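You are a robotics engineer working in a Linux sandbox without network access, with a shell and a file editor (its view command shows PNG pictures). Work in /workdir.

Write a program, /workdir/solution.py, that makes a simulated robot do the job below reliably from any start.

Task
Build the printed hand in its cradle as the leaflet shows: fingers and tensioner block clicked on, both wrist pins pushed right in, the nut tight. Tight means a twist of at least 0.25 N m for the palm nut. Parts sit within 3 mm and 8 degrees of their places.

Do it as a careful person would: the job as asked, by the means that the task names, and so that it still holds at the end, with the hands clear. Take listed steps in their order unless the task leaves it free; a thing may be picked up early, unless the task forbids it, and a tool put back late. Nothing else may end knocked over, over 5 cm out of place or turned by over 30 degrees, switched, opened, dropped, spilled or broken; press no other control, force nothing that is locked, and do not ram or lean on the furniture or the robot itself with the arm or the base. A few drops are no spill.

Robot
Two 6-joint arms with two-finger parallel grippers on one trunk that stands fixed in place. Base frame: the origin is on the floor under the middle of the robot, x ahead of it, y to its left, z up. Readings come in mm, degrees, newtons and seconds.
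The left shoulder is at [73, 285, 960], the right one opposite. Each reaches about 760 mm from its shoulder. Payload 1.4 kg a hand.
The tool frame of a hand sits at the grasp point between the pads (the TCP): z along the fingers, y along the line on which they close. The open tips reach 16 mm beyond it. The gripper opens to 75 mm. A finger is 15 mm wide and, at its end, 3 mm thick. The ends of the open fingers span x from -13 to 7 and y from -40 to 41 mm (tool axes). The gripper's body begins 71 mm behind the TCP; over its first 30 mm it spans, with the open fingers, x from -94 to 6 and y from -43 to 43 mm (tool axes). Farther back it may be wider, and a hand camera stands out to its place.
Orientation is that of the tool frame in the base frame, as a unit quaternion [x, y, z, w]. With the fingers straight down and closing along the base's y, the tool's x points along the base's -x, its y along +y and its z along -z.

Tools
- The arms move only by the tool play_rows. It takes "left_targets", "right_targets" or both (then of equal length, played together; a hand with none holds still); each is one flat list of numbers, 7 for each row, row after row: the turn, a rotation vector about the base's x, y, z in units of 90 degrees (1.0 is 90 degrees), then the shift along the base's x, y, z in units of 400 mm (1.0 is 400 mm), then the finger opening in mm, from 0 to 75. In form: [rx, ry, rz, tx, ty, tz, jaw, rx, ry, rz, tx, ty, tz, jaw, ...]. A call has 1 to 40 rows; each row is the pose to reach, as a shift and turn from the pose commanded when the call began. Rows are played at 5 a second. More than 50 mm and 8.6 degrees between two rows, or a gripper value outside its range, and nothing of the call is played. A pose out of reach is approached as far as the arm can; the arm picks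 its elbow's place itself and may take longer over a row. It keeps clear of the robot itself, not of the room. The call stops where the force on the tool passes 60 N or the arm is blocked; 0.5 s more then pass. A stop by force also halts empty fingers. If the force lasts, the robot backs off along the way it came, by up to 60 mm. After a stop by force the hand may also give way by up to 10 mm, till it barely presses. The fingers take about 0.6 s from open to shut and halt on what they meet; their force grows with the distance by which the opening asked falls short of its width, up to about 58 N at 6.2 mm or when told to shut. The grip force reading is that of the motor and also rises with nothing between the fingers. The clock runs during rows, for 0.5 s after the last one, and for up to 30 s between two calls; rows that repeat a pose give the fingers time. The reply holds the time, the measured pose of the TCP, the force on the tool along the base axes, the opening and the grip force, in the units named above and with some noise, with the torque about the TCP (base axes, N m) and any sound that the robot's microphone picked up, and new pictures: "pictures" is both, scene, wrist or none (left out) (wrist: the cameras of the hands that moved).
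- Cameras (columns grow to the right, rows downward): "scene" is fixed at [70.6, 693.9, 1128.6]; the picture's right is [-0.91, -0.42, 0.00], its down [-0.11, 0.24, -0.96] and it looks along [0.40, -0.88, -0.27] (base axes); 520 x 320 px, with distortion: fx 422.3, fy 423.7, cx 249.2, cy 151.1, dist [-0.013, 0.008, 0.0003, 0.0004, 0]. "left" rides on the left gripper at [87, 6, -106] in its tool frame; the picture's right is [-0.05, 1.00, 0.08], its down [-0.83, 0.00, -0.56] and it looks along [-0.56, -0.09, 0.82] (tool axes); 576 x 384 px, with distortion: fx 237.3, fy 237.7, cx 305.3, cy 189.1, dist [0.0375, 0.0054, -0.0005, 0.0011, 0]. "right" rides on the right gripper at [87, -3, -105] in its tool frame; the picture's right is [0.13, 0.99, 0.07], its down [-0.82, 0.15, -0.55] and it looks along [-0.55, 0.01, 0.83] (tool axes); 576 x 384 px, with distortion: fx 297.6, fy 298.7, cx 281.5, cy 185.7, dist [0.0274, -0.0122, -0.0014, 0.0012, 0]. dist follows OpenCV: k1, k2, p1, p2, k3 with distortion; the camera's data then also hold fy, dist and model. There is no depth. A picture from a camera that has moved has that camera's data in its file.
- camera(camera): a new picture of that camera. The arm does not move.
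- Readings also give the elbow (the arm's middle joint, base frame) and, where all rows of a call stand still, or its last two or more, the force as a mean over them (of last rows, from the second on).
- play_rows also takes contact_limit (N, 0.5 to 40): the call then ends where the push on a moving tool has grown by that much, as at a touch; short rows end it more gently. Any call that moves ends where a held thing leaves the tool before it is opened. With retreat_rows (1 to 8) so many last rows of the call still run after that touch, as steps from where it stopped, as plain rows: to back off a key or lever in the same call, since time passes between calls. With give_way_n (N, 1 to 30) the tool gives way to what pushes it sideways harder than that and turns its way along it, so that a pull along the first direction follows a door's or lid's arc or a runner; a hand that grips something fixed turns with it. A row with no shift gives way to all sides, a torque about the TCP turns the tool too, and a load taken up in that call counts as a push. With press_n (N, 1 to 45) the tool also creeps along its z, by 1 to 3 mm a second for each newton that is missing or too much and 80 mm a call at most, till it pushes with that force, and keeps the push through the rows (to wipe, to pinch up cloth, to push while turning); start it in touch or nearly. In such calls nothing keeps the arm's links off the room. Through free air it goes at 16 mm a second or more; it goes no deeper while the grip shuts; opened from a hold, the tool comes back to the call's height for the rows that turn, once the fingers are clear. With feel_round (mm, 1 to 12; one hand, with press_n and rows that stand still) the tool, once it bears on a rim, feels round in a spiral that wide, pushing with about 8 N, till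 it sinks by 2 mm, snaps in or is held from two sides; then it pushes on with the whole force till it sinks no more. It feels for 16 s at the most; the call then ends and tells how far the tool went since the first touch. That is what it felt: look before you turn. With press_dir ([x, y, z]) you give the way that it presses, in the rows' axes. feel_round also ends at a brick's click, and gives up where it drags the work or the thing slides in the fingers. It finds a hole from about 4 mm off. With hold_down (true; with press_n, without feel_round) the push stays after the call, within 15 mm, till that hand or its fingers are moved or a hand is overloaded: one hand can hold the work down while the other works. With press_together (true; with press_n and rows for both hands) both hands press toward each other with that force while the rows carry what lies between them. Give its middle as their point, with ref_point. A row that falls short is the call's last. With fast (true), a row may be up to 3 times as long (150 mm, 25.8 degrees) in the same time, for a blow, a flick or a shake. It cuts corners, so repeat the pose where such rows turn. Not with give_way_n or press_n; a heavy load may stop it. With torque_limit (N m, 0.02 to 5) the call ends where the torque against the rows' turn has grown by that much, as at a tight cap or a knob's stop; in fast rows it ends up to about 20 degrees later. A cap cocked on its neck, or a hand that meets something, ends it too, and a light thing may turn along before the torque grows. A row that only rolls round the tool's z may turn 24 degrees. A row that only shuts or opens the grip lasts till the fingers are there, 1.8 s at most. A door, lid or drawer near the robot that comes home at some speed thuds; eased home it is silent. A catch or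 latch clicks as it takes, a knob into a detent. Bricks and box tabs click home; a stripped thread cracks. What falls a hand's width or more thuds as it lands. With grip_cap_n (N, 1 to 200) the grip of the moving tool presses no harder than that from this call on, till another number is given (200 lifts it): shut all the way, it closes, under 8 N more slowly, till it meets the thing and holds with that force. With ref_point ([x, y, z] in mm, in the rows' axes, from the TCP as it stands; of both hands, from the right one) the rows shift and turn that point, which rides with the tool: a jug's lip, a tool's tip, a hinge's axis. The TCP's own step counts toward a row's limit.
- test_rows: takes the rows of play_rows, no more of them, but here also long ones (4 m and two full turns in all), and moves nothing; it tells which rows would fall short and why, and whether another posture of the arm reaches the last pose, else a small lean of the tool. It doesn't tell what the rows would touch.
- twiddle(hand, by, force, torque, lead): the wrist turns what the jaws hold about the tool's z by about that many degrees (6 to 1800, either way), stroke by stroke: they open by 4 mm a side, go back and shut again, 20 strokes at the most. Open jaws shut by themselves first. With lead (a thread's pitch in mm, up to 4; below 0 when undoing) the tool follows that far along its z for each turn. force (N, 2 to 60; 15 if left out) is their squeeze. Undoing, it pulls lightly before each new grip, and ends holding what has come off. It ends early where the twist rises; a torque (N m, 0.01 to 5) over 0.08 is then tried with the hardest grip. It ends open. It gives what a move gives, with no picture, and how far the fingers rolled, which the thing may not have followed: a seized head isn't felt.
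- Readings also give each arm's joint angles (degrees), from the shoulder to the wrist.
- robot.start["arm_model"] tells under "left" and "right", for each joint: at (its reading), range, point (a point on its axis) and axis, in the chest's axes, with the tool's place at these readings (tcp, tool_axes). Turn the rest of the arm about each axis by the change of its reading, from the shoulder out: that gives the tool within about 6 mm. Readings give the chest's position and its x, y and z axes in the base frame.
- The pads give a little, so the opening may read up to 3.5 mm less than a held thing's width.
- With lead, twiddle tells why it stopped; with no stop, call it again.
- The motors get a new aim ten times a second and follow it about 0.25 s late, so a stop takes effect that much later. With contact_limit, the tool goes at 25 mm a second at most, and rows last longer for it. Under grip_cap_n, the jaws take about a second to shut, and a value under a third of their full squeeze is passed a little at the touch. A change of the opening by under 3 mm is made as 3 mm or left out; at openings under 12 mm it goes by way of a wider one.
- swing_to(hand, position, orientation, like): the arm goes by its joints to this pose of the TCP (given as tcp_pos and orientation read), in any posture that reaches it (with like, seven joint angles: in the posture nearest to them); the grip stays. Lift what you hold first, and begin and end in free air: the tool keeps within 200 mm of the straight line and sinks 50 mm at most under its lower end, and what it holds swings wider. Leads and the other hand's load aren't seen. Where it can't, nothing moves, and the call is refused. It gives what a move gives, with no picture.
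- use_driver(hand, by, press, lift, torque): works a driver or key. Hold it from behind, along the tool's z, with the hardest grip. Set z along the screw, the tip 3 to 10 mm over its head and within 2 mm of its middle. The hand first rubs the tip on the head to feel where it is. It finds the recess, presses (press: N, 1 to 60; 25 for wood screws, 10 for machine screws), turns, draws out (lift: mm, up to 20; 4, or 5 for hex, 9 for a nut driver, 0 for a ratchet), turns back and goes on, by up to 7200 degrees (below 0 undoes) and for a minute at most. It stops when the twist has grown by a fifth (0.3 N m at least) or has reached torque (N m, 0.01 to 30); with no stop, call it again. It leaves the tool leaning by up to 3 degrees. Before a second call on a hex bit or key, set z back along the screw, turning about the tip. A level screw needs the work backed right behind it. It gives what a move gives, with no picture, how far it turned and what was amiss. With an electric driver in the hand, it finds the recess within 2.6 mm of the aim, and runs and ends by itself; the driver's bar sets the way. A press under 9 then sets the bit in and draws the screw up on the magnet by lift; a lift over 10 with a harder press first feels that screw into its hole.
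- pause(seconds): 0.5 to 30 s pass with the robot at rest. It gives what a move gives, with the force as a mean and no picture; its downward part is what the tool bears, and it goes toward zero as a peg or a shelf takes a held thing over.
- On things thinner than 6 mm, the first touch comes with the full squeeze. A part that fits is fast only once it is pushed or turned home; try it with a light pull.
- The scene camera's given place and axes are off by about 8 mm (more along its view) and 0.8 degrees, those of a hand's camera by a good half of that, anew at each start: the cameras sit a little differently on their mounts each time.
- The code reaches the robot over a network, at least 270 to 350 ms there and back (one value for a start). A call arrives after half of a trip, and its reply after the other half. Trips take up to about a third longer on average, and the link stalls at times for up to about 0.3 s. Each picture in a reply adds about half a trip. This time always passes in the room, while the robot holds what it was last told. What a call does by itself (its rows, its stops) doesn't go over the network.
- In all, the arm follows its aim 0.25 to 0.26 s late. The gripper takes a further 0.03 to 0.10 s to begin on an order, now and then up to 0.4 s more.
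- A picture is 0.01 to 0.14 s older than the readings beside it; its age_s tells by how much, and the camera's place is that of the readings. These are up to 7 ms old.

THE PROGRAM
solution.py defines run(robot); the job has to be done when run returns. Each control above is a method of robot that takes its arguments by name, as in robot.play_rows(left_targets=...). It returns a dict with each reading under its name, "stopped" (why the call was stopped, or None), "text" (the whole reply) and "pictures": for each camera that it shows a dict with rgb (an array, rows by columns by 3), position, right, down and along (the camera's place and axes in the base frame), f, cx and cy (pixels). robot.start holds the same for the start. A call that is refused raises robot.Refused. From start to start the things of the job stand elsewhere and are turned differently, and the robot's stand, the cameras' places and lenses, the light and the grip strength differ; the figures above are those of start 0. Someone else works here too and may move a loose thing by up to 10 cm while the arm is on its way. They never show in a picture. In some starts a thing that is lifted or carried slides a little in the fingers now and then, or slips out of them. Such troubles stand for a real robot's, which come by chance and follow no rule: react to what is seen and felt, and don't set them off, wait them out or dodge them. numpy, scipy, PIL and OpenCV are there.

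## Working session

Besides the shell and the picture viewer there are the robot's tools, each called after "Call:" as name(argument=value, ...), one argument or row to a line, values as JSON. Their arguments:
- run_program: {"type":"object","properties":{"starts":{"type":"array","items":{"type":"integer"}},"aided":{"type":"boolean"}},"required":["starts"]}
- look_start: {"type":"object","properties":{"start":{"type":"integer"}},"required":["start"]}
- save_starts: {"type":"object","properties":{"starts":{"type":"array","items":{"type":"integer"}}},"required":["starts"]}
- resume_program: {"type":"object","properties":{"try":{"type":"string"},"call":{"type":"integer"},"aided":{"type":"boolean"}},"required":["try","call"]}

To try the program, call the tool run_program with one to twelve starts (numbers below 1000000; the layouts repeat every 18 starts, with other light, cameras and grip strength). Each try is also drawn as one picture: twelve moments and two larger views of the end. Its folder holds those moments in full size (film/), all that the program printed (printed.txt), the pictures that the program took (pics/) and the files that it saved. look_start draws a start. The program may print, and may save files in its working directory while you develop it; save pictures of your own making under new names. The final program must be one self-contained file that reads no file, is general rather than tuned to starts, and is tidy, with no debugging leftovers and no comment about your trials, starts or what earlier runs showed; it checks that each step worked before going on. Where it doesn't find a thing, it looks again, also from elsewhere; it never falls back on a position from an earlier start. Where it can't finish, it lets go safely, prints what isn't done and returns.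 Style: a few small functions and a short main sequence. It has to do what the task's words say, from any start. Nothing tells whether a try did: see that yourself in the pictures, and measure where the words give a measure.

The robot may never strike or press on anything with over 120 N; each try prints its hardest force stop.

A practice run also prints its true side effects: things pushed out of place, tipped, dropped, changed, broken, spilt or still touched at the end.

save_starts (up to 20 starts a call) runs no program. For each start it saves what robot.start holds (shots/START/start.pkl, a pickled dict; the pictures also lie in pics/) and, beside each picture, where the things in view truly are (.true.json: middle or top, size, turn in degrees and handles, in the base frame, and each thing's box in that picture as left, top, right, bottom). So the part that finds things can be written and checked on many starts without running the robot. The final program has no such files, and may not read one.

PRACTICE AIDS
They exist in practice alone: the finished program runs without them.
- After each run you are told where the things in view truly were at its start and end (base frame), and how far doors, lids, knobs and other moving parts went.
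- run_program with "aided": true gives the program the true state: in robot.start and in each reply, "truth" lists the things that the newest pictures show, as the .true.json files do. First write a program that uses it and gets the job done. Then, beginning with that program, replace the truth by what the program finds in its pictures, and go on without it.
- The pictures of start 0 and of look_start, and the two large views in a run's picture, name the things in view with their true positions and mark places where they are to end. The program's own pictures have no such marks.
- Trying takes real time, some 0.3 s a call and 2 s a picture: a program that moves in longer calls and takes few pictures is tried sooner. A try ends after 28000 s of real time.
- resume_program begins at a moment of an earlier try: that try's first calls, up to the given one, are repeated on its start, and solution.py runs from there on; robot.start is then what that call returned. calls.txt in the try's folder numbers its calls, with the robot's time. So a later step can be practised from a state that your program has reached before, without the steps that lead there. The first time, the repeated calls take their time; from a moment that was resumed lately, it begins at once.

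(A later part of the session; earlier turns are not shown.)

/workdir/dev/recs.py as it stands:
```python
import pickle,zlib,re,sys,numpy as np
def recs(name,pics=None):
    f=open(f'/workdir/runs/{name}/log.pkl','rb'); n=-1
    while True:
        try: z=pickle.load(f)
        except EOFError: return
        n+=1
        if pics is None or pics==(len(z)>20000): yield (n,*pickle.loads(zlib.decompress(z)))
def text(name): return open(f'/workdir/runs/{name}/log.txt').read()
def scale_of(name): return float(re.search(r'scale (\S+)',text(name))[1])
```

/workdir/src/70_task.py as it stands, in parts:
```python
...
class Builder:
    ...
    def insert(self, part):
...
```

```bash
cd /workdir && python3 - <<'E'
import sys,glob; sys.path.insert(0,'/workdir/dev')
from recs import *
for n,nm,kw,r in recs('021_start48',True):
    if 800<n<850: print(n,[(t['centre'],t['yaw']) for t in r.get('truth',[]) if 'cover' in t['name']])
E
grep -B3 -A1 "confirm False" runs/0{19,20,21}*/log.txt | grep "PLAN\|find\|False" | sed 's/log.txt//; s/runs.//' | cut -c1-120; cat dev/t_all.py; sed -n 1,38p dev/stock.py | cut -c1-200
```

```text
810 [([659.0, 153.0, 748.0], 32.0)]
815 [([659.0, 153.0, 748.0], 32.0)]
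821 [([659.0, 153.0, 748.0], 32.0)]
824 [([659.0, 153.0, 748.0], 32.0)]
845 [([702.0, 128.0, 748.0], 50.0)]
849 [([702.0, 128.0, 748.0], 50.0)]
019_start18/-#607 t=171 PLAN purple tip at [639 -189 744 -103 1] right cost 14 w 16 lean 18 (12, 0, 0) relay [379 -89 74
019_start18/-  #610 find purple tip 1v 0.22 [623 -176 744 -101 0] | true [-2.2 -0.7 -1.5] 121 0
019_start18/:  #610 confirm False e=0.49 c=0.28 lat 0.3 ray -0.4 rot 2.2 | true [-2.2 -0.7 -1.5] 121 0
019_start18/-#610 t=173 PLAN purple tip at [623 -176 744 -101 0] right cost 17 w 40 lean 18  relay [357 -103 744 15 0]
020_start19/-  #382 find tensioner block 1v 0.38 NOT FOUND 
020_start19/-  #401 find tensioner block 8v 0.48 [217 -3 743 168 0] 
020_start19/:  #401 confirm False unseen 
020_start19/-#401 t=80 PLAN tensioner block at [217 -3 743 168 0] right cost 4 w 24 lean -0  
020_start19/-  #407 find tensioner block 1v 0.38 NOT FOUND 
020_start19/-  #426 find tensioner block 8v 0.48 [218 -3 743 -12 0] 
020_start19/:  #426 confirm False e=0.12 c=0.59 lat 4.1 ray 0.3 rot 0.9 
020_start19/-#426 t=83 PLAN tensioner block at [218 -3 743 -12 0] right cost 4 w 24 lean -0  
020_start19/-  #432 find tensioner block 1v 0.38 NOT FOUND 
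020_start19/-  #451 find tensioner block 8v 0.48 [217 -3 743 -13 0] 
020_start19/:  #451 confirm False unseen 
020_start19/-#451 t=86 PLAN tensioner block at [217 -3 743 -13 0] right cost 4 w 24 lean 0  
020_start19/-  #457 find tensioner block 1v 0.38 NOT FOUND 
020_start19/-  #476 find tensioner block 8v 0.48 [217 -3 743 -12 0] 
020_start19/:  #476 confirm False unseen 
020_start19/-#476 t=89 PLAN tensioner block at [217 -3 743 -12 0] right cost 4 w 24 lean 0  
020_start19/-  #482 find tensioner block 1v 0.38 NOT FOUND 
020_start19/-  #500 find tensioner block 8v 0.49 [218 -3 743 -12 0] 
020_start19/:  #500 confirm False e=0.15 c=0.59 lat 0.9 ray -1.1 rot 1.2 
020_start19/-#500 t=92 PLAN tensioner block at [218 -3 743 -12 0] right cost 4 w 24 lean 0  
020_start19/-  #506 find tensioner block 1v 0.38 NOT FOUND 
020_start19/-  #524 find tensioner block 8v 0.48 [218 -3 743 168 0] 
020_start19/:  #524 confirm False e=0.16 c=0.58 lat 0.3 ray -1.2 rot 1.1 
020_start19/-#524 t=95 PLAN tensioner block at [218 -3 743 168 0] right cost 4 w 24 lean 0  
020_start19/-  #530 find tensioner block 1v 0.38 NOT FOUND 
020_start19/-  #549 find tensioner block 8v 0.48 [217 -3 743 -12 0] 
020_start19/:  #549 confirm False unseen 
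020_start19/-#549 t=98 PLAN tensioner block at [217 -3 743 -12 0] right cost 4 w 24 lean 0  
020_start19/-  #555 find tensioner block 1v 0.38 NOT FOUND 
020_start19/-  #573 find tensioner block 8v 0.48 [218 -3 743 -13 0] 
020_start19/:  #573 confirm False unseen 
020_start19/-  #581 find tensioner block 1v 0.38 NOT FOUND 
020_start19/-  #599 find tensioner block 8v 0.49 [217 -3 743 -13 0] 
020_start19/:  #599 confirm False e=0.11 c=0.59 lat 4.9 ray -0.1 rot 0.9 
020_start19/-#599 t=104 PLAN tensioner block at [217 -3 743 -13 0] right cost 4 w 24 lean 0  
020_start19/-  #605 find tensioner block 1v 0.38 NOT FOUND 
020_start19/-  #624 find tensioner block 8v 0.48 [218 -4 743 -13 0] 
020_start19/:  #624 confirm False unseen 
020_start19/-#624 t=107 PLAN tensioner block at [218 -4 743 -13 0] right cost 4 w 24 lean -0  
020_start19/-  #631 find tensioner block 1v 0.38 NOT FOUND 
020_start19/-  #649 find tensioner block 8v 0.48 [217 -3 743 -12 0] 
020_start19/:  #649 confirm False e=0.09 c=0.57 lat 3.5 ray -0.4 rot 0.7 
020_start19/-#649 t=110 PLAN tensioner block at [217 -3 743 -12 0] right cost 4 w 24 lean -0  
020_start19/-  #655 find tensioner block 1v 0.38 NOT FOUND 
020_start19/-  #673 find tensioner block 8v 0.48 [217 -3 743 -13 0] 
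020_start19/:  #673 confirm False e=0.14 c=0.58 lat 5.4 ray -0.2 rot 0.8 
020_start19/-#673 t=114 PLAN tensioner block at [217 -3 743 -13 0] right cost 4 w 24 lean -0  
020_start19/-  #679 find tensioner block 1v 0.38 NOT FOUND 
020_start19/-  #698 find tensioner block 8v 0.48 [217 -4 743 -13 0] 
020_start19/:  #698 confirm False e=0.05 c=0.59 lat 0.4 ray 0.9 rot 0.7 
020_start19/-#698 t=117 PLAN tensioner block at [217 -4 743 -13 0] right cost 4 w 24 lean -0  
020_start19/-  #704 find tensioner block 1v 0.38 NOT FOUND 
020_start19/-  #723 find tensioner block 8v 0.49 [217 -3 743 -13 0] 
020_start19/:  #723 confirm False e=0.12 c=0.59 lat 0.8 ray 0.2 rot 0.8 
020_start19/-#723 t=120 PLAN tensioner block at [217 -3 743 -13 0] right cost 4 w 24 lean -0  
020_start19/-  #729 find tensioner block 1v 0.38 NOT FOUND 
020_start19/-  #747 find tensioner block 8v 0.49 [217 -3 743 -12 0] 
020_start19/:  #747 confirm False e=0.12 c=0.59 lat 2.0 ray 0.4 rot 0.6 
020_start19/-#747 t=123 PLAN tensioner block at [217 -3 743 -12 0] right cost 4 w 24 lean -0  
020_start19/-  #753 find tensioner block 1v 0.38 NOT FOUND 
020_start19/-  #772 find tensioner block 8v 0.48 [217 -3 743 168 0] 
020_start19/:  #772 confirm False unseen 
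020_start19/-  #781 find tensioner block 1v 0.38 NOT FOUND 
020_start19/-  #800 find tensioner block 8v 0.48 [217 -4 743 -12 0] 
020_start19/:  #800 confirm False e=0.12 c=0.59 lat 5.1 ray 0.3 rot 1.2 
020_start19/-#800 t=130 PLAN tensioner block at [217 -4 743 -12 0] right cost 4 w 24 lean -0  
020_start19/-  #808 find tensioner block 1v 0.38 NOT FOUND 
020_start19/-  #827 find tensioner block 8v 0.48 [217 -3 743 -12 0] 
020_start19/:  #827 confirm False e=0.12 c=0.57 lat 2.4 ray 0.9 rot 0.7 
020_start19/-#827 t=133 PLAN tensioner block at [217 -3 743 -12 0] right cost 4 w 24 lean -0  
020_start19/-  #833 find tensioner block 1v 0.38 NOT FOUND 
020_start19/-  #851 find tensioner block 8v 0.48 [218 -4 743 167 0] 
020_start19/:  #851 confirm False e=0.51 c=0.95 lat 0.8 ray -0.9 rot 0.7 
020_start19/-#851 t=136 PLAN tensioner block at [218 -4 743 167 0] right cost 4 w 24 lean -0  
020_start19/-  #857 find tensioner block 1v 0.38 NOT FOUND 
020_start19/-  #876 find tensioner block 8v 0.47 [217 -3 743 168 0] 
020_start19/:  #876 confirm False e=0.03 c=0.51 lat 0.2 ray -0.1 rot 1.4 
020_start19/-#876 t=139 PLAN tensioner block at [217 -3 743 168 0] right cost 4 w 24 lean -0  
020_start19/-  #882 find tensioner block 1v 0.38 NOT FOUND 
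020_start19/-  #901 find tensioner block 8v 0.49 [217 -3 743 -12 0] 
020_start19/:  #901 confirm False e=0.29 c=0.61 lat 0.7 ray 0.1 rot 5.5 
020_start19/-#901 t=142 PLAN tensioner block at [217 -3 743 -12 0] right cost 4 w 24 lean -0  
020_start19/-  #907 find tensioner block 1v 0.38 NOT FOUND 
020_start19/-  #926 find tensioner block 8v 0.49 [217 -4 743 167 0] 
020_start19/:  #926 confirm False unseen 
020_start19/-#926 t=146 PLAN tensioner block at [217 -4 743 167 0] right cost 3 w 25 lean -0  
020_start19/-  #932 find tensioner block 1v 0.38 NOT FOUND 
020_start19/-  #951 find tensioner block 8v 0.47 [217 -4 743 -12 0] 
020_start19/:  #951 confirm False e=0.14 c=0.60 lat 5.0 ray -0.6 rot 1.1 
020_start19/-#951 t=150 PLAN tensioner block at [217 -4 743 -12 0] right cost 3 w 25 lean -1  
020_start19/-  #957 find tensioner block 1v 0.38 NOT FOUND 
020_start19/-  #975 find tensioner block 8v 0.48 [217 -3 743 -12 0] 
020_start19/:  #975 confirm False e=0.22 c=0.92 lat 1.0 ray -0.4 rot 4.3 
020_start19/-  #983 find tensioner block 1v 0.38 NOT FOUND 
020_start19/-  #1001 find tensioner block 8v 0.47 [217 -3 743 167 0] 
020_start19/:  #1001 confirm False e=0.12 c=0.58 lat 5.0 ray 0.6 rot 1.1 
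020_start19/-#1001 t=156 PLAN tensioner block at [217 -3 743 167 0] right cost 3 w 25 lean -1  
020_start19/-  #1007 find tensioner block 1v 0.38 NOT FOUND 
020_start19/-  #1025 find tensioner block 8v 0.47 [217 -4 743 -12 0] 
020_start19/:  #1025 confirm False unseen 
020_start19/-#1025 t=160 PLAN tensioner block at [217 -4 743 -12 0] right cost 3 w 25 lean -1  
020_start19/-  #1031 find tensioner block 1v 0.38 NOT FOUND 
020_start19/-  #1050 find tensioner block 8v 0.48 [217 -4 743 -12 0] 
020_start19/:  #1050 confirm False e=0.04 c=0.51 lat 0.1 ray -0.2 rot 1.2 
020_start19/-#1050 t=163 PLAN tensioner block at [217 -4 743 -12 0] right cost 3 w 25 lean -1  
020_start19/-  #1056 find tensioner block 1v 0.38 NOT FOUND 
020_start19/-  #1074 find tensioner block 8v 0.48 [217 -3 743 168 0] 
020_start19/:  #1074 confirm False unseen 
020_start19/-#1074 t=166 PLAN tensioner block at [217 -3 743 168 0] right cost 3 w 25 lean -1  
020_start19/-  #1080 find tensioner block 1v 0.38 NOT FOUND 
020_start19/-  #1098 find tensioner block 8v 0.49 [217 -3 743 -12 0] 
020_start19/:  #1098 confirm False unseen 
020_start19/-#1098 t=169 PLAN tensioner block at [217 -3 743 -12 0] right cost 3 w 25 lean -1  
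020_start19/-  #1104 find tensioner block 1v 0.38 NOT FOUND 
020_start19/-  #1123 find tensioner block 8v 0.48 [217 -3 743 -12 0] 
020_start19/:  #1123 confirm False e=0.51 c=0.95 lat 0.5 ray -0.1 rot 0.6 
020_start19/-#1123 t=172 PLAN tensioner block at [217 -3 743 -12 0] right cost 3 w 25 lean -1  
020_start19/-  #1129 find tensioner block 1v 0.38 NOT FOUND 
020_start19/-  #1148 find tensioner block 8v 0.48 [217 -3 743 168 0] 
020_start19/:  #1148 confirm False e=0.16 c=0.58 lat 0.6 ray 0.6 rot 0.6 
020_start19/-#1148 t=175 PLAN tensioner block at [217 -3 743 168 0] right cost 3 w 25 lean -1  
020_start19/-  #1154 find tensioner block 1v 0.38 NOT FOUND 
020_start19/-  #1172 find tensioner block 8v 0.49 [217 -3 743 -12 0] 
020_start19/:  #1172 confirm False e=0.21 c=0.85 lat 8.0 ray 0.0 rot 1.0 
020_start19/-  #1181 find tensioner block 1v 0.38 NOT FOUND 
020_start19/-  #1200 find tensioner block 8v 0.48 [218 -4 743 -12 0] 
020_start19/:  #1200 confirm False unseen 
020_start19/-#1200 t=182 PLAN tensioner block at [218 -4 743 -12 0] right cost 3 w 25 lean -1  
020_start19/-  #1206 find tensioner block 1v 0.38 NOT FOUND 
020_start19/-  #1224 find tensioner block 8v 0.48 [218 -3 743 -13 0] 
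020_start19/:  #1224 confirm False e=0.37 c=0.63 lat 0.6 ray -0.1 rot 6.0 
020_start19/-#1224 t=185 PLAN tensioner block at [218 -3 743 -13 0] right cost 3 w 25 lean -1  
020_start19/-  #1230 find tensioner block 1v 0.38 NOT FOUND 
020_start19/-  #1249 find tensioner block 8v 0.48 [217 -3 743 -13 0] 
020_start19/:  #1249 confirm False e=0.13 c=0.57 lat 6.2 ray -0.8 rot 0.6 
020_start19/-#1249 t=189 PLAN tensioner block at [217 -3 743 -13 0] right cost 3 w 25 lean -1  
020_start19/-  #1255 find tensioner block 1v 0.38 NOT FOUND 
020_start19/-  #1274 find tensioner block 8v 0.46 [217 -3 743 168 0] 
020_start19/:  #1274 confirm False unseen 
020_start19/-#1274 t=192 PLAN tensioner block at [217 -3 743 168 0] right cost 3 w 25 lean -1  
020_start19/-  #1280 find tensioner block 1v 0.38 NOT FOUND 
020_start19/-  #1299 find tensioner block 8v 0.48 [217 -3 743 -12 0] 
020_start19/:  #1299 confirm False e=0.50 c=0.95 lat 0.6 ray -0.6 rot 0.8 
020_start19/-#1299 t=195 PLAN tensioner block at [217 -3 743 -12 0] right cost 3 w 25 lean -1  
020_start19/-  #1305 find tensioner block 1v 0.38 NOT FOUND 
020_start19/-  #1324 find tensioner block 8v 0.47 [217 -4 743 167 0] 
020_start19/:  #1324 confirm False unseen 
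020_start19/-#1324 t=199 PLAN tensioner block at [217 -4 743 167 0] right cost 3 w 25 lean -1  
020_start19/-  #1330 find tensioner block 1v 0.38 NOT FOUND 
020_start19/-  #1348 find tensioner block 8v 0.48 [217 -3 743 167 0] 
020_start19/:  #1348 confirm False e=0.51 c=0.95 lat 0.8 ray -0.4 rot 0.8 
020_start19/-#1348 t=203 PLAN tensioner block at [217 -3 743 167 0] right cost 3 w 25 lean -1  
020_start19/-  #1354 find tensioner block 1v 0.38 NOT FOUND 
020_start19/-  #1373 find tensioner block 8v 0.48 [217 -4 743 168 0] 
020_start19/:  #1373 confirm False e=0.22 c=0.90 lat 7.1 ray 2.1 rot 1.2 
020_start21/-  #47 find palm 1v 0.19 NOT FOUND 
020_start21/-  #66 find palm 8v 0.48 [215 -126 734 17 0] 
020_start21/:  #66 confirm False e=0.08 c=0.07 lat 0.1 ray 0.1 rot 3.5 
020_start21/-#66 t=57 PLAN palm at [215 -126 734 17 0] right cost 6 w 13 lean -6  
020_start21/-  #72 find palm 1v 0.19 NOT FOUND 
020_start21/-  #90 find palm 8v 0.48 [215 -127 734 17 0] 
020_start21/:  #90 confirm False e=0.06 c=0.06 lat 5.1 ray 1.8 rot 2.0 
020_start21/-#90 t=59 PLAN palm at [215 -127 734 17 0] right cost 6 w 13 lean -6  
020_start21/-  #96 find palm 1v 0.19 NOT FOUND 
020_start21/-  #114 find palm 8v 0.48 [215 -127 734 17 0] 
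020_start21/:  #114 confirm False e=0.08 c=0.07 lat 0.3 ray -1.1 rot 3.4 
020_start21/-#114 t=60 PLAN palm at [215 -127 734 17 0] right cost 6 w 13 lean -6  
020_start21/-  #120 find palm 1v 0.19 NOT FOUND 
020_start21/-  #138 find palm 8v 0.49 [215 -126 734 17 0] 
020_start21/:  #138 confirm False e=0.06 c=0.06 lat 3.8 ray 2.4 rot 1.4 
020_start21/-#138 t=62 PLAN palm at [215 -126 734 17 0] right cost 6 w 13 lean -6  
020_start21/-  #145 find palm 1v 0.19 NOT FOUND 
020_start21/-  #163 find palm 8v 0.47 [215 -127 734 17 0] 
020_start21/:  #163 confirm False e=0.06 c=0.06 lat 4.1 ray 2.1 rot 0.5 
020_start21/-#163 t=64 PLAN palm at [215 -127 734 17 0] right cost 6 w 13 lean -6  
020_start21/-  #169 find palm 1v 0.19 NOT FOUND 
020_start21/-  #187 find palm 8v 0.47 [215 -127 734 17 0] 
020_start21/:  #187 confirm False e=0.07 c=0.05 lat 1.9 ray 1.2 rot 3.2 
020_start21/-#187 t=66 PLAN palm at [215 -127 734 17 0] right cost 6 w 13 lean -6  
020_start21/-  #193 find palm 1v 0.19 NOT FOUND 
020_start21/-  #211 find palm 8v 0.48 [215 -127 734 17 0] 
020_start21/:  #211 confirm False e=0.05 c=0.05 lat 4.2 ray 4.1 rot 4.1 
020_start21/-#211 t=68 PLAN palm at [215 -127 734 17 0] right cost 6 w 13 lean -6  
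020_start21/-  #217 find palm 1v 0.19 NOT FOUND 
020_start21/-  #235 find palm 8v 0.48 [215 -127 734 17 0] 
020_start21/:  #235 confirm False e=0.08 c=0.07 lat 0.6 ray -3.4 rot 1.1 
020_start21/-  #244 find palm 1v 0.19 NOT FOUND 
020_start21/-  #263 find palm 8v 0.48 [215 -127 734 17 0] 
020_start21/:  #263 confirm False e=0.05 c=0.05 lat 5.0 ray 4.3 rot 2.2 
020_start21/-#263 t=72 PLAN palm at [215 -127 734 17 0] right cost 6 w 13 lean -6  
020_start21/-  #269 find palm 1v 0.19 NOT FOUND 
020_start21/-  #287 find palm 8v 0.47 [215 -127 734 17 0] 
020_start21/:  #287 confirm False e=0.05 c=0.05 lat 4.9 ray 2.5 rot 1.3 
020_start21/-#287 t=73 PLAN palm at [215 -127 734 17 0] right cost 6 w 13 lean -6  
020_start21/-  #293 find palm 1v 0.19 NOT FOUND 
020_start21/-  #311 find palm 8v 0.47 [215 -127 734 17 0] 
020_start21/:  #311 confirm False e=0.08 c=0.05 lat 1.7 ray 1.1 rot 3.8 
020_start21/-#311 t=75 PLAN palm at [215 -127 734 17 0] right cost 6 w 13 lean -5  
020_start21/-  #317 find palm 1v 0.19 NOT FOUND 
020_start21/-  #336 find palm 8v 0.48 [215 -127 734 17 0] 
020_start21/:  #336 confirm False e=0.06 c=0.07 lat 4.8 ray 1.4 rot 3.0 
020_start21/-#336 t=77 PLAN palm at [215 -127 734 17 0] right cost 6 w 13 lean -6  
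020_start21/-  #342 find palm 1v 0.19 NOT FOUND 
020_start21/-  #360 find palm 8v 0.47 [215 -127 734 17 0] 
020_start21/:  #360 confirm False e=0.08 c=0.05 lat 2.3 ray 2.2 rot 4.0 
020_start21/-#360 t=79 PLAN palm at [215 -127 734 17 0] right cost 6 w 13 lean -6  
< truncated lines 217-244 >
...0_start21/-  #539 find palm 1v 0.19 NOT FOUND 
020_start21/-  #557 find palm 8v 0.48 [215 -127 733 17 0] 
020_start21/:  #557 confirm False e=0.06 c=0.06 lat 2.1 ray 0.9 rot 1.6 
020_start21/-#557 t=96 PLAN palm at [215 -127 733 17 0] right cost 6 w 13 lean -5  
020_start21/-  #563 find palm 1v 0.19 NOT FOUND 
020_start21/-  #582 find palm 8v 0.48 [214 -126 733 17 0] 
020_start21/:  #582 confirm False e=0.06 c=0.06 lat 3.6 ray 2.9 rot 2.2 
020_start21/-#582 t=98 PLAN palm at [214 -126 733 17 0] right cost 6 w 13 lean -6  
020_start21/-  #588 find palm 1v 0.19 NOT FOUND 
020_start21/-  #606 find palm 8v 0.48 [214 -127 733 17 0] 
020_start21/:  #606 confirm False unseen 
020_start21/-#606 t=100 PLAN palm at [214 -127 733 17 0] right cost 6 w 13 lean -6  
020_start21/-  #612 find palm 1v 0.19 NOT FOUND 
020_start21/-  #630 find palm 8v 0.48 [214 -126 733 17 0] 
020_start21/:  #630 confirm False e=0.06 c=0.05 lat 1.0 ray 2.3 rot 2.5 
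020_start21/-  #638 find palm 1v 0.19 NOT FOUND 
020_start21/-  #657 find palm 8v 0.48 [215 -127 733 17 0] 
020_start21/:  #657 confirm False e=0.06 c=0.06 lat 5.9 ray 4.1 rot 1.0 
020_start21/-#657 t=105 PLAN palm at [215 -127 733 17 0] right cost 6 w 13 lean -6  
020_start21/-  #663 find palm 1v 0.19 NOT FOUND 
020_start21/-  #681 find palm 8v 0.47 [214 -126 733 17 0] 
020_start21/:  #681 confirm False e=0.06 c=0.07 lat 4.8 ray 1.8 rot 2.2 
020_start21/-#681 t=107 PLAN palm at [214 -126 733 17 0] right cost 6 w 13 lean -5  
020_start21/-  #687 find palm 1v 0.19 NOT FOUND 
020_start21/-  #705 find palm 8v 0.48 [215 -127 733 17 0] 
020_start21/:  #705 confirm False e=0.07 c=0.07 lat 6.2 ray 0.7 rot 1.7 
020_start21/-#705 t=109 PLAN palm at [215 -127 733 17 0] right cost 6 w 13 lean -6  
020_start21/-  #711 find palm 1v 0.19 NOT FOUND 
020_start21/-  #729 find palm 8v 0.48 [215 -127 733 17 0] 
020_start21/:  #729 confirm False e=0.08 c=0.05 lat 0.6 ray 0.5 rot 2.7 
020_start21/-#729 t=111 PLAN palm at [215 -127 733 17 0] right cost 6 w 13 lean -6  
020_start21/-  #736 find palm 1v 0.19 NOT FOUND 
020_start21/-  #755 find palm 8v 0.48 [215 -126 733 17 0] 
020_start21/:  #755 confirm False e=0.04 c=0.06 lat 4.3 ray 1.4 rot 2.4 
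020_start21/-#755 t=114 PLAN palm at [215 -126 733 17 0] right cost 6 w 13 lean -6  
020_start21/-  #762 find palm 1v 0.19 NOT FOUND 
020_start21/-  #781 find palm 8v 0.47 [214 -126 733 17 0] 
020_start21/:  #781 confirm False e=0.08 c=0.06 lat 0.2 ray -1.9 rot 2.2 
020_start21/-#781 t=116 PLAN palm at [214 -126 733 17 0] right cost 6 w 13 lean -6  
020_start21/-  #787 find palm 1v 0.19 NOT FOUND 
020_start21/-  #805 find palm 8v 0.47 [215 -126 733 17 0] 
020_start21/:  #805 confirm False e=0.09 c=0.07 lat 3.0 ray 2.0 rot 2.2 
020_start21/-#805 t=118 PLAN palm at [215 -126 733 17 0] right cost 6 w 13 lean -6  
020_start21/-  #811 find palm 1v 0.19 NOT FOUND 
020_start21/-  #830 find palm 8v 0.48 [215 -127 733 17 0] 
020_start21/:  #830 confirm False e=0.06 c=0.05 lat 5.4 ray 2.4 rot 1.4 
020_start21/-  #838 find palm 1v 0.19 NOT FOUND 
020_start21/-  #856 find palm 8v 0.47 [215 -127 733 17 0] 
020_start21/:  #856 confirm False e=0.08 c=0.06 lat 2.1 ray -0.6 rot 1.6 
020_start21/-#856 t=122 PLAN palm at [215 -127 733 17 0] right cost 6 w 13 lean -6  
020_start21/-  #862 find palm 1v 0.19 NOT FOUND 
020_start21/-  #881 find palm 8v 0.48 [214 -126 733 17 0] 
020_start21/:  #881 confirm False e=0.06 c=0.07 lat 1.3 ray -0.4 rot 1.3 
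020_start21/-#881 t=124 PLAN palm at [214 -126 733 17 0] right cost 6 w 13 lean -5  
020_start21/-  #887 find palm 1v 0.19 NOT FOUND 
020_start21/-  #905 find palm 8v 0.48 [214 -127 733 17 0] 
020_start21/:  #905 confirm False e=0.06 c=0.07 lat 1.0 ray -1.3 rot 0.9 
020_start21/-#905 t=126 PLAN palm at [214 -127 733 17 0] right cost 6 w 13 lean -5  
020_start21/-  #911 find palm 1v 0.19 NOT FOUND 
020_start21/-  #929 find palm 8v 0.47 [215 -126 733 17 0] 
020_start21/:  #929 confirm False e=0.04 c=0.05 lat 1.3 ray -2.1 rot 2.0 
020_start21/-#929 t=129 PLAN palm at [215 -126 733 17 0] right cost 6 w 13 lean -6  
020_start21/-  #935 find palm 1v 0.19 NOT FOUND 
020_start21/-  #954 find palm 8v 0.47 [215 -126 733 17 0] 
020_start21/:  #954 confirm False e=0.06 c=0.06 lat 4.1 ray 4.8 rot 1.6 
020_start21/-#954 t=131 PLAN palm at [215 -126 733 17 0] right cost 6 w 13 lean -6  
020_start21/-  #960 find palm 1v 0.19 NOT FOUND 
020_start21/-  #978 find palm 8v 0.48 [214 -126 733 17 0] 
020_start21/:  #978 confirm False e=0.08 c=0.07 lat 0.8 ray -0.4 rot 0.4 
020_start21/-#978 t=133 PLAN palm at [214 -126 733 17 0] right cost 6 w 13 lean -5  
020_start21/-  #984 find palm 1v 0.19 NOT FOUND 
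020_start21/-  #1002 find palm 8v 0.48 [215 -127 733 17 0] 
020_start21/:  #1002 confirm False e=0.08 c=0.05 lat 1.3 ray 1.0 rot 2.4 
020_start21/-#1002 t=135 PLAN palm at [215 -127 733 17 0] right cost 6 w 13 lean -6  
020_start21/-  #1009 find palm 1v 0.19 NOT FOUND 
020_start21/-  #1028 find palm 8v 0.48 [215 -127 733 17 0] 
020_start21/:  #1028 confirm False e=0.08 c=0.07 lat 4.3 ray 1.4 rot 0.4 
020_start24/-#309 t=68 PLAN second wrist pin at [456 -574 757 -159 0] right cost 10 w 17 lean 6  relay [451 -578 757 -12
020_start24/-  #311 find second wrist pin 1v 0.56 [472 -627 757 -160 0] | true [-0.7 -0.1 0.2] 82 90
020_start24/:  #311 confirm False e=0.23 c=0.00 lat 4.7 ray 1.0 rot 2.2 | true [-0.7 -0.1 0.2] 82 90
020_start24/-#311 t=69 PLAN second wrist pin at [472 -627 757 -160 0] right cost 11 w 17 lean -30  relay [451 -518 757 -
020_start24/-  #314 find second wrist pin 1v 0.44 [475 -635 757 -159 0] | true [-2.3 0.1 0.2] 22 90
020_start24/:  #314 confirm False e=0.03 c=0.25 lat 0.7 ray -0.1 rot 0.3 | true [-2.3 0.1 0.2] 22 90
020_start24/-#314 t=70 PLAN second wrist pin at [475 -635 757 -159 0] right cost 7 w 17 lean -24  relay [449 -542 757 60
020_start28/-#41 t=57 PLAN palm at [585 -68 744 22 1] right cost 9 w 15 lean 25  
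020_start28/-  #47 find palm 1v 0.35 [634 -79 745 20 0] | true [7.4 2.3 -1.4] -73 0
020_start28/:  #47 confirm False e=0.44 c=0.91 lat 4.6 ray 1.6 rot 1.0 | true [7.4 2.3 -1.4] -73 0
020_start28/-#47 t=58 PLAN palm at [634 -79 745 20 0] right cost 8 w 64 lean 30  relay [373 77 745 30 0]
020_start29/-  #365 find tensioner block 1v 0.38 NOT FOUND 
020_start29/-  #384 find tensioner block 8v 0.49 [401 304 737 -24 0] 
020_start29/:  #384 confirm False e=0.16 c=0.39 lat 2.1 ray -0.5 rot 0.4 
020_start29/-#384 t=79 PLAN tensioner block at [401 304 737 -24 0] left cost 4 w 38 lean 12  relay [450 380 737 -105 0]
020_start29/-  #390 find tensioner block 1v 0.38 NOT FOUND 
020_start29/-  #408 find tensioner block 8v 0.48 [401 303 737 -24 0] 
020_start29/:  #408 confirm False e=0.21 c=0.45 lat 3.9 ray 0.0 rot 1.8 
020_start29/-#408 t=82 PLAN tensioner block at [401 303 737 -24 0] left cost 4 w 38 lean 12  relay [450 380 737 -120 0]
020_start29/-  #414 find tensioner block 1v 0.38 NOT FOUND 
020_start29/-  #432 find tensioner block 8v 0.48 [401 304 737 -24 0] 
020_start29/:  #432 confirm False e=0.26 c=0.58 lat 1.0 ray -0.3 rot 4.4 
020_start29/-#432 t=85 PLAN tensioner block at [401 304 737 -24 0] left cost 12 w 26 lean 24  
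020_start30/-#217 t=64 PLAN first wrist pin at [371 118 752 120 0] right cost 3 w 18 lean -25  
020_start30/-  #223 find first wrist pin 1v 0.44 [416 40 752 120 0] | true [5.5 -5.6 -1.3] 119 90
020_start30/:  #223 confirm False e=0.20 c=0.63 lat 4.3 ray -1.0 rot 2.5 | true [5.5 -5.6 -1.3] 119 90
020_start30/-#223 t=65 PLAN first wrist pin at [416 40 752 120 0] right cost 3 w 18 lean -13  
020_start30/-  #225 find first wrist pin 1v 0.29 [427 24 752 -61 0] | true [-6.4 12.2 -1.3] 119 90
020_start30/:  #225 confirm False e=0.15 c=0.10 lat 4.7 ray 0.3 rot 1.2 | true [-6.4 12.2 -1.3] 119 90
020_start30/-#225 t=67 PLAN first wrist pin at [427 24 752 -61 0] right cost 0 w 18 lean -18  relay [411 -282 752 105 0]
020_start30/-  #230 find first wrist pin 1v 0.46 [422 32 753 119 0] | true [1.0 -0.7 -1.7] 119 90
020_start30/:  #230 confirm False e=0.18 c=0.10 lat 0.1 ray 0.5 rot 1.3 | true [1.0 -0.7 -1.7] 119 90
020_start30/-#230 t=69 PLAN first wrist pin at [422 32 753 119 0] left cost 6 w 26 lean -12  relay [388 61 753 -30 0]
020_start33/-#419 t=79 PLAN cuff at [332 -68 735 105 0] right cost 5 w 15 lean 12  
020_start33/-  #424 find cuff 1v 0.28 [327 -58 735 98 1] | true [-2.5 -1.2 0.7] 13 0
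020_start33/:  #424 confirm False unseen | true [-2.5 -1.2 0.7] 13 0
020_start33/-#424 t=80 PLAN cuff at [327 -58 735 98 1] right cost 5 w 15 lean 12  
020_start33/-#519 t=91 PLAN first wrist pin at [364 -518 743 -33 2] right cost 3 w 19 lean -6  relay [368 -502 743 45 0]
020_start33/-  #521 find first wrist pin 1v 0.27 NOT FOUND 
020_start33/-  #539 find first wrist pin 8v 0.39 [299 -465 743 -30 0] | true [-1.1 -0.8 -0.3] 147 90
020_start33/:  #539 confirm False unseen | true [-1.1 -0.8 -0.3] 147 90
020_start33/-#539 t=93 PLAN first wrist pin at [299 -465 743 -30 0] right cost 0 w 19 lean -18  relay [348 -482 743 45 0
020_start34/-  #65 find palm 1v 0.19 NOT FOUND 
020_start34/-  #83 find palm 8v 0.45 [369 -2 732 111 0] | true [-0.8 1.1 -0.1] 21 0
020_start34/:  #83 confirm False e=0.02 c=0.09 lat 2.4 ray -2.0 rot 1.3 | true [-0.8 1.1 -0.1] 21 0
020_start34/-#83 t=63 PLAN palm at [369 -2 732 111 0] right cost 2 w 15 lean 12  
020_start34/-#272 t=77 PLAN first wrist pin at [451 -42 741 120 0] right cost 2 w 19 lean -24  
020_start34/-  #275 find first wrist pin 1v 0.45 [460 -38 741 122 0] | true [0.1 -0.3 -1.0] 122 90
020_start34/:  #275 confirm False e=0.25 c=0.14 lat 0.7 ray 0.2 rot 3.5 | true [0.1 -0.3 -1.0] 122 90
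020_start34/-#275 t=78 PLAN first wrist pin at [460 -38 741 122 0] right cost 2 w 19 lean -12  
020_start35/-#41 t=61 PLAN palm at [611 52 737 130 0] left cost 6 w 15 lean 36  relay [361 34 737 90 0]
020_start35/-  #46 find palm 1v 0.19 NOT FOUND 
020_start35/-  #65 find palm 8v 0.50 [558 125 736 128 0] | true [-0.8 -0.4 0.3] 38 0
020_start35/:  #65 confirm False unseen | true [-0.8 -0.4 0.3] 38 0
020_start35/-#65 t=63 PLAN palm at [558 125 736 128 0] left cost 3 w 15 lean 24  relay [374 32 736 75 0]
021_start39/-#1196 t=120 PLAN tendon bar at [182 -349 734 -85 0] right cost 18 w 12 lean -6  relay [350 -500 734 -45 0]
021_start39/:  #1198 confirm False e=0.17 c=0.01 lat 0.6 ray -0.8 rot 1.7 | true [0.6 0.0 -1.0] 5 0
021_start39/-  #1198 find tendon bar 1v 0.19 NOT FOUND 
021_start39/-  #1254 find yellow tip 8v 0.19 NOT FOUND 
021_start39/-  #1273 find yellow tip 9v 0.19 NOT FOUND 
021_start39/-#1273 t=127 PLAN tendon bar at [182 -350 734 -85 0] right cost 18 w 12 lean -6  relay [350 -500 734 -150 0]
021_start39/:  #1277 confirm False e=0.16 c=0.01 lat 1.0 ray 0.3 rot 0.2 | true [0.6 0.9 -1.0] 5 0
021_start39/:  #1282 confirm False e=0.06 c=0.00 lat 7.2 ray -1.9 rot 0.4 | true [0.6 0.9 -1.0] 5 0
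021_start45/-#170 t=63 PLAN yellow link at [515 -168 748 101 0] right cost 2 w 14 lean 12  
021_start45/:  #176 confirm False e=-0.01 c=0.00 lat 7.5 ray 0.5 rot 0.9 | true [68.7 -8.2 -0.3] 31 0
021_start45/-  #176 find yellow link 1v 0.44 [590 -175 748 117 0] | true [-0.5 1.3 -0.3] 31 0
021_start51/-#339 t=72 PLAN red link at [341 -581 736 -120 0] right cost 3 w 16 lean 12  
021_start51/:  #342 confirm False e=0.37 c=0.48 lat 2.0 ray 0.9 rot 2.6 | true [1.0 -3.0 -0.9] 145 0
021_start51/-  #342 find red link 1v 0.46 [339 -580 736 -115 0] | true [0.9 -2.6 -0.8] 145 0
021_start51/-#1034 t=157 PLAN yellow tip at [170 -174 736 -42 1] right cost 19 w 16 lean -12 (12, 0, 0) relay [342 -112 
021_start51/:  #1041 confirm False e=0.03 c=0.00 lat 6.5 ray 0.2 rot 0.3 | true [0.1 -1.4 -0.5] -128 0
021_start51/-  #1041 find yellow tip 1v 0.19 NOT FOUND 
021_start51/-  #1060 find yellow tip 8v 0.44 [170 -174 736 -42 0] | true [-0.1 -0.9 -0.6] -128 0
021_start51/-#1060 t=164 PLAN yellow tip at [170 -174 736 -42 0] right cost 20 w 16 lean -12 (12, 0, 0) relay [342 -112 
021_start51/:  #1066 confirm False e=0.03 c=0.00 lat 4.5 ray 0.4 rot 0.9 | true [0.3 -1.3 -0.6] -128 0
exec(open('dev/stock.py').read())
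import io; OUT=sys.stdout; sys.stdout=io.StringIO()
for s in map(int,sys.argv[1:]):
    b,w=load(s); out=[]
    for p in b.parts:
        seq=''
        try:
            for k in range(4):
                if not p.frame: seq='?'; g=mountings(w,b.arms,p)[0]; break
                g,relay=plan(w,b.arms,p,b.cradle); seq+='%s%.0f'%(g.arm.side[0],g.cost)
                if relay is None: break
                w.put(p,relay,w.table,ON_TABLE)
        except Trouble as t: seq+='FAIL'
        w.put(p,p.base.pose()@w.rescaled(p.places[0]),p.base,IN_PLACE)
        if p.colour in FINGERS:
            spot=p.pose()@w.rescaled(at(p.shape.middle[0],0,18)); arm,T,a=plan_bridge(w,b.arms,b.parts[0],spot,ON_PALM+ON_LINKS*(p.base is not b.parts[0]))
            seq+='/%s%.0f,%.0f'%(arm.side[0].upper(),arm.strain(T),np.degrees(np.arccos(-T[2,2])))
        if p.name=='nut': seq+='/%d'%(7*len(plan_stroke(g.arm,p.pose()@at(z=7))))
        out.append(seq)
    print(s,*out,flush=True,file=OUT)
# offline: rebuild a Builder from data/stock{S}.p (no pictures)
import sys,pickle,json
exec(compile(open('solution.py').read(),'solution.py','exec'))
def load(s):
    global LOG
    L=pickle.load(open(f'runs/007_start{s}/log.pkl','rb'))
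    class LOG: start=L[0]; n=0; truth=None
    b=Builder(LOG); w=b.world; D=pickle.load(open(f'data/stock{s}.p','rb'))
    w.estimate.x[:]=D['x'][:len(w.estimate.x)]
    w.things.append(Thing('leaflet','white',[(prism([(0,0),(155,277),(155,0)],-218,218,1)/w.scale,'own')],6))
    for t,T in zip(w.things,D['poses']):
        if T is not None: w.put(t,T,w.table,ON_TABLE)
    return b,w
def why(b,p,only=True):
  w=b.world
  for T in (b.cradle.pose()@w.rescaled(p.places[0]),p.pose()):
    for g in grasps(w,b.arms,p,T):
      if g.mounts or not only:
        P=tool_pose(g,T)
        if g.arm.strain(P)<1e9: print(g.arm.side,round(g.cost,1),g.arm.joints(P).round(),g.arm.strain(P).round(1),round(clearance(w,g.arm,P,g.width+4,p,T),1),round(clearance(w,g.arm,P,g.width+12,p,T),
    print()
def built(b,n):
    w=b.world
    for p in b.parts[:n]: w.put(p,b.cradle.pose()@w.rescaled(p.places[0]),b.cradle.frame,IN_PLACE)
def blockers(b,p,n=6,gap=8,slacks=None):
    w=b.world; T=p.pose(); out=[]
    slacks=slacks or [(r,0,y) for r in (-24,-12,0,12,24) for y in (-20,0,20)]
    for g in grasps(w,b.arms,p,T,slacks):
        P=tool_pose(g,T); st=g.arm.strain(P)
        if st<1e9: out.append((clearance(w,g.arm,P,g.width+gap,p,T),st,g,P))
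    out.sort(key=lambda o:-o[0]); things=w.things
    for c,st,g,P in out[:n]:
        w.things=[]; who=[('table/trunk',round(clearance(w,g.arm,P,g.width+gap,p,T),1))]
        for t in things:
            w.things=[t]; r=clearance(w,g.arm,P,g.width+gap,p,T)
            if r<min(1,who[0][1]-.06): who.append((t.name,round(r,1)))
        w.things=things
        print('  ',g.arm.side,'w%.0f'%g.width,g.slack,'z',P[:3,2].round(2),'x',P[:3,0].round(2),'st %.0f'%st,g.arm.joints(P).round(),[(a,float(x)) for a,x in who])
```

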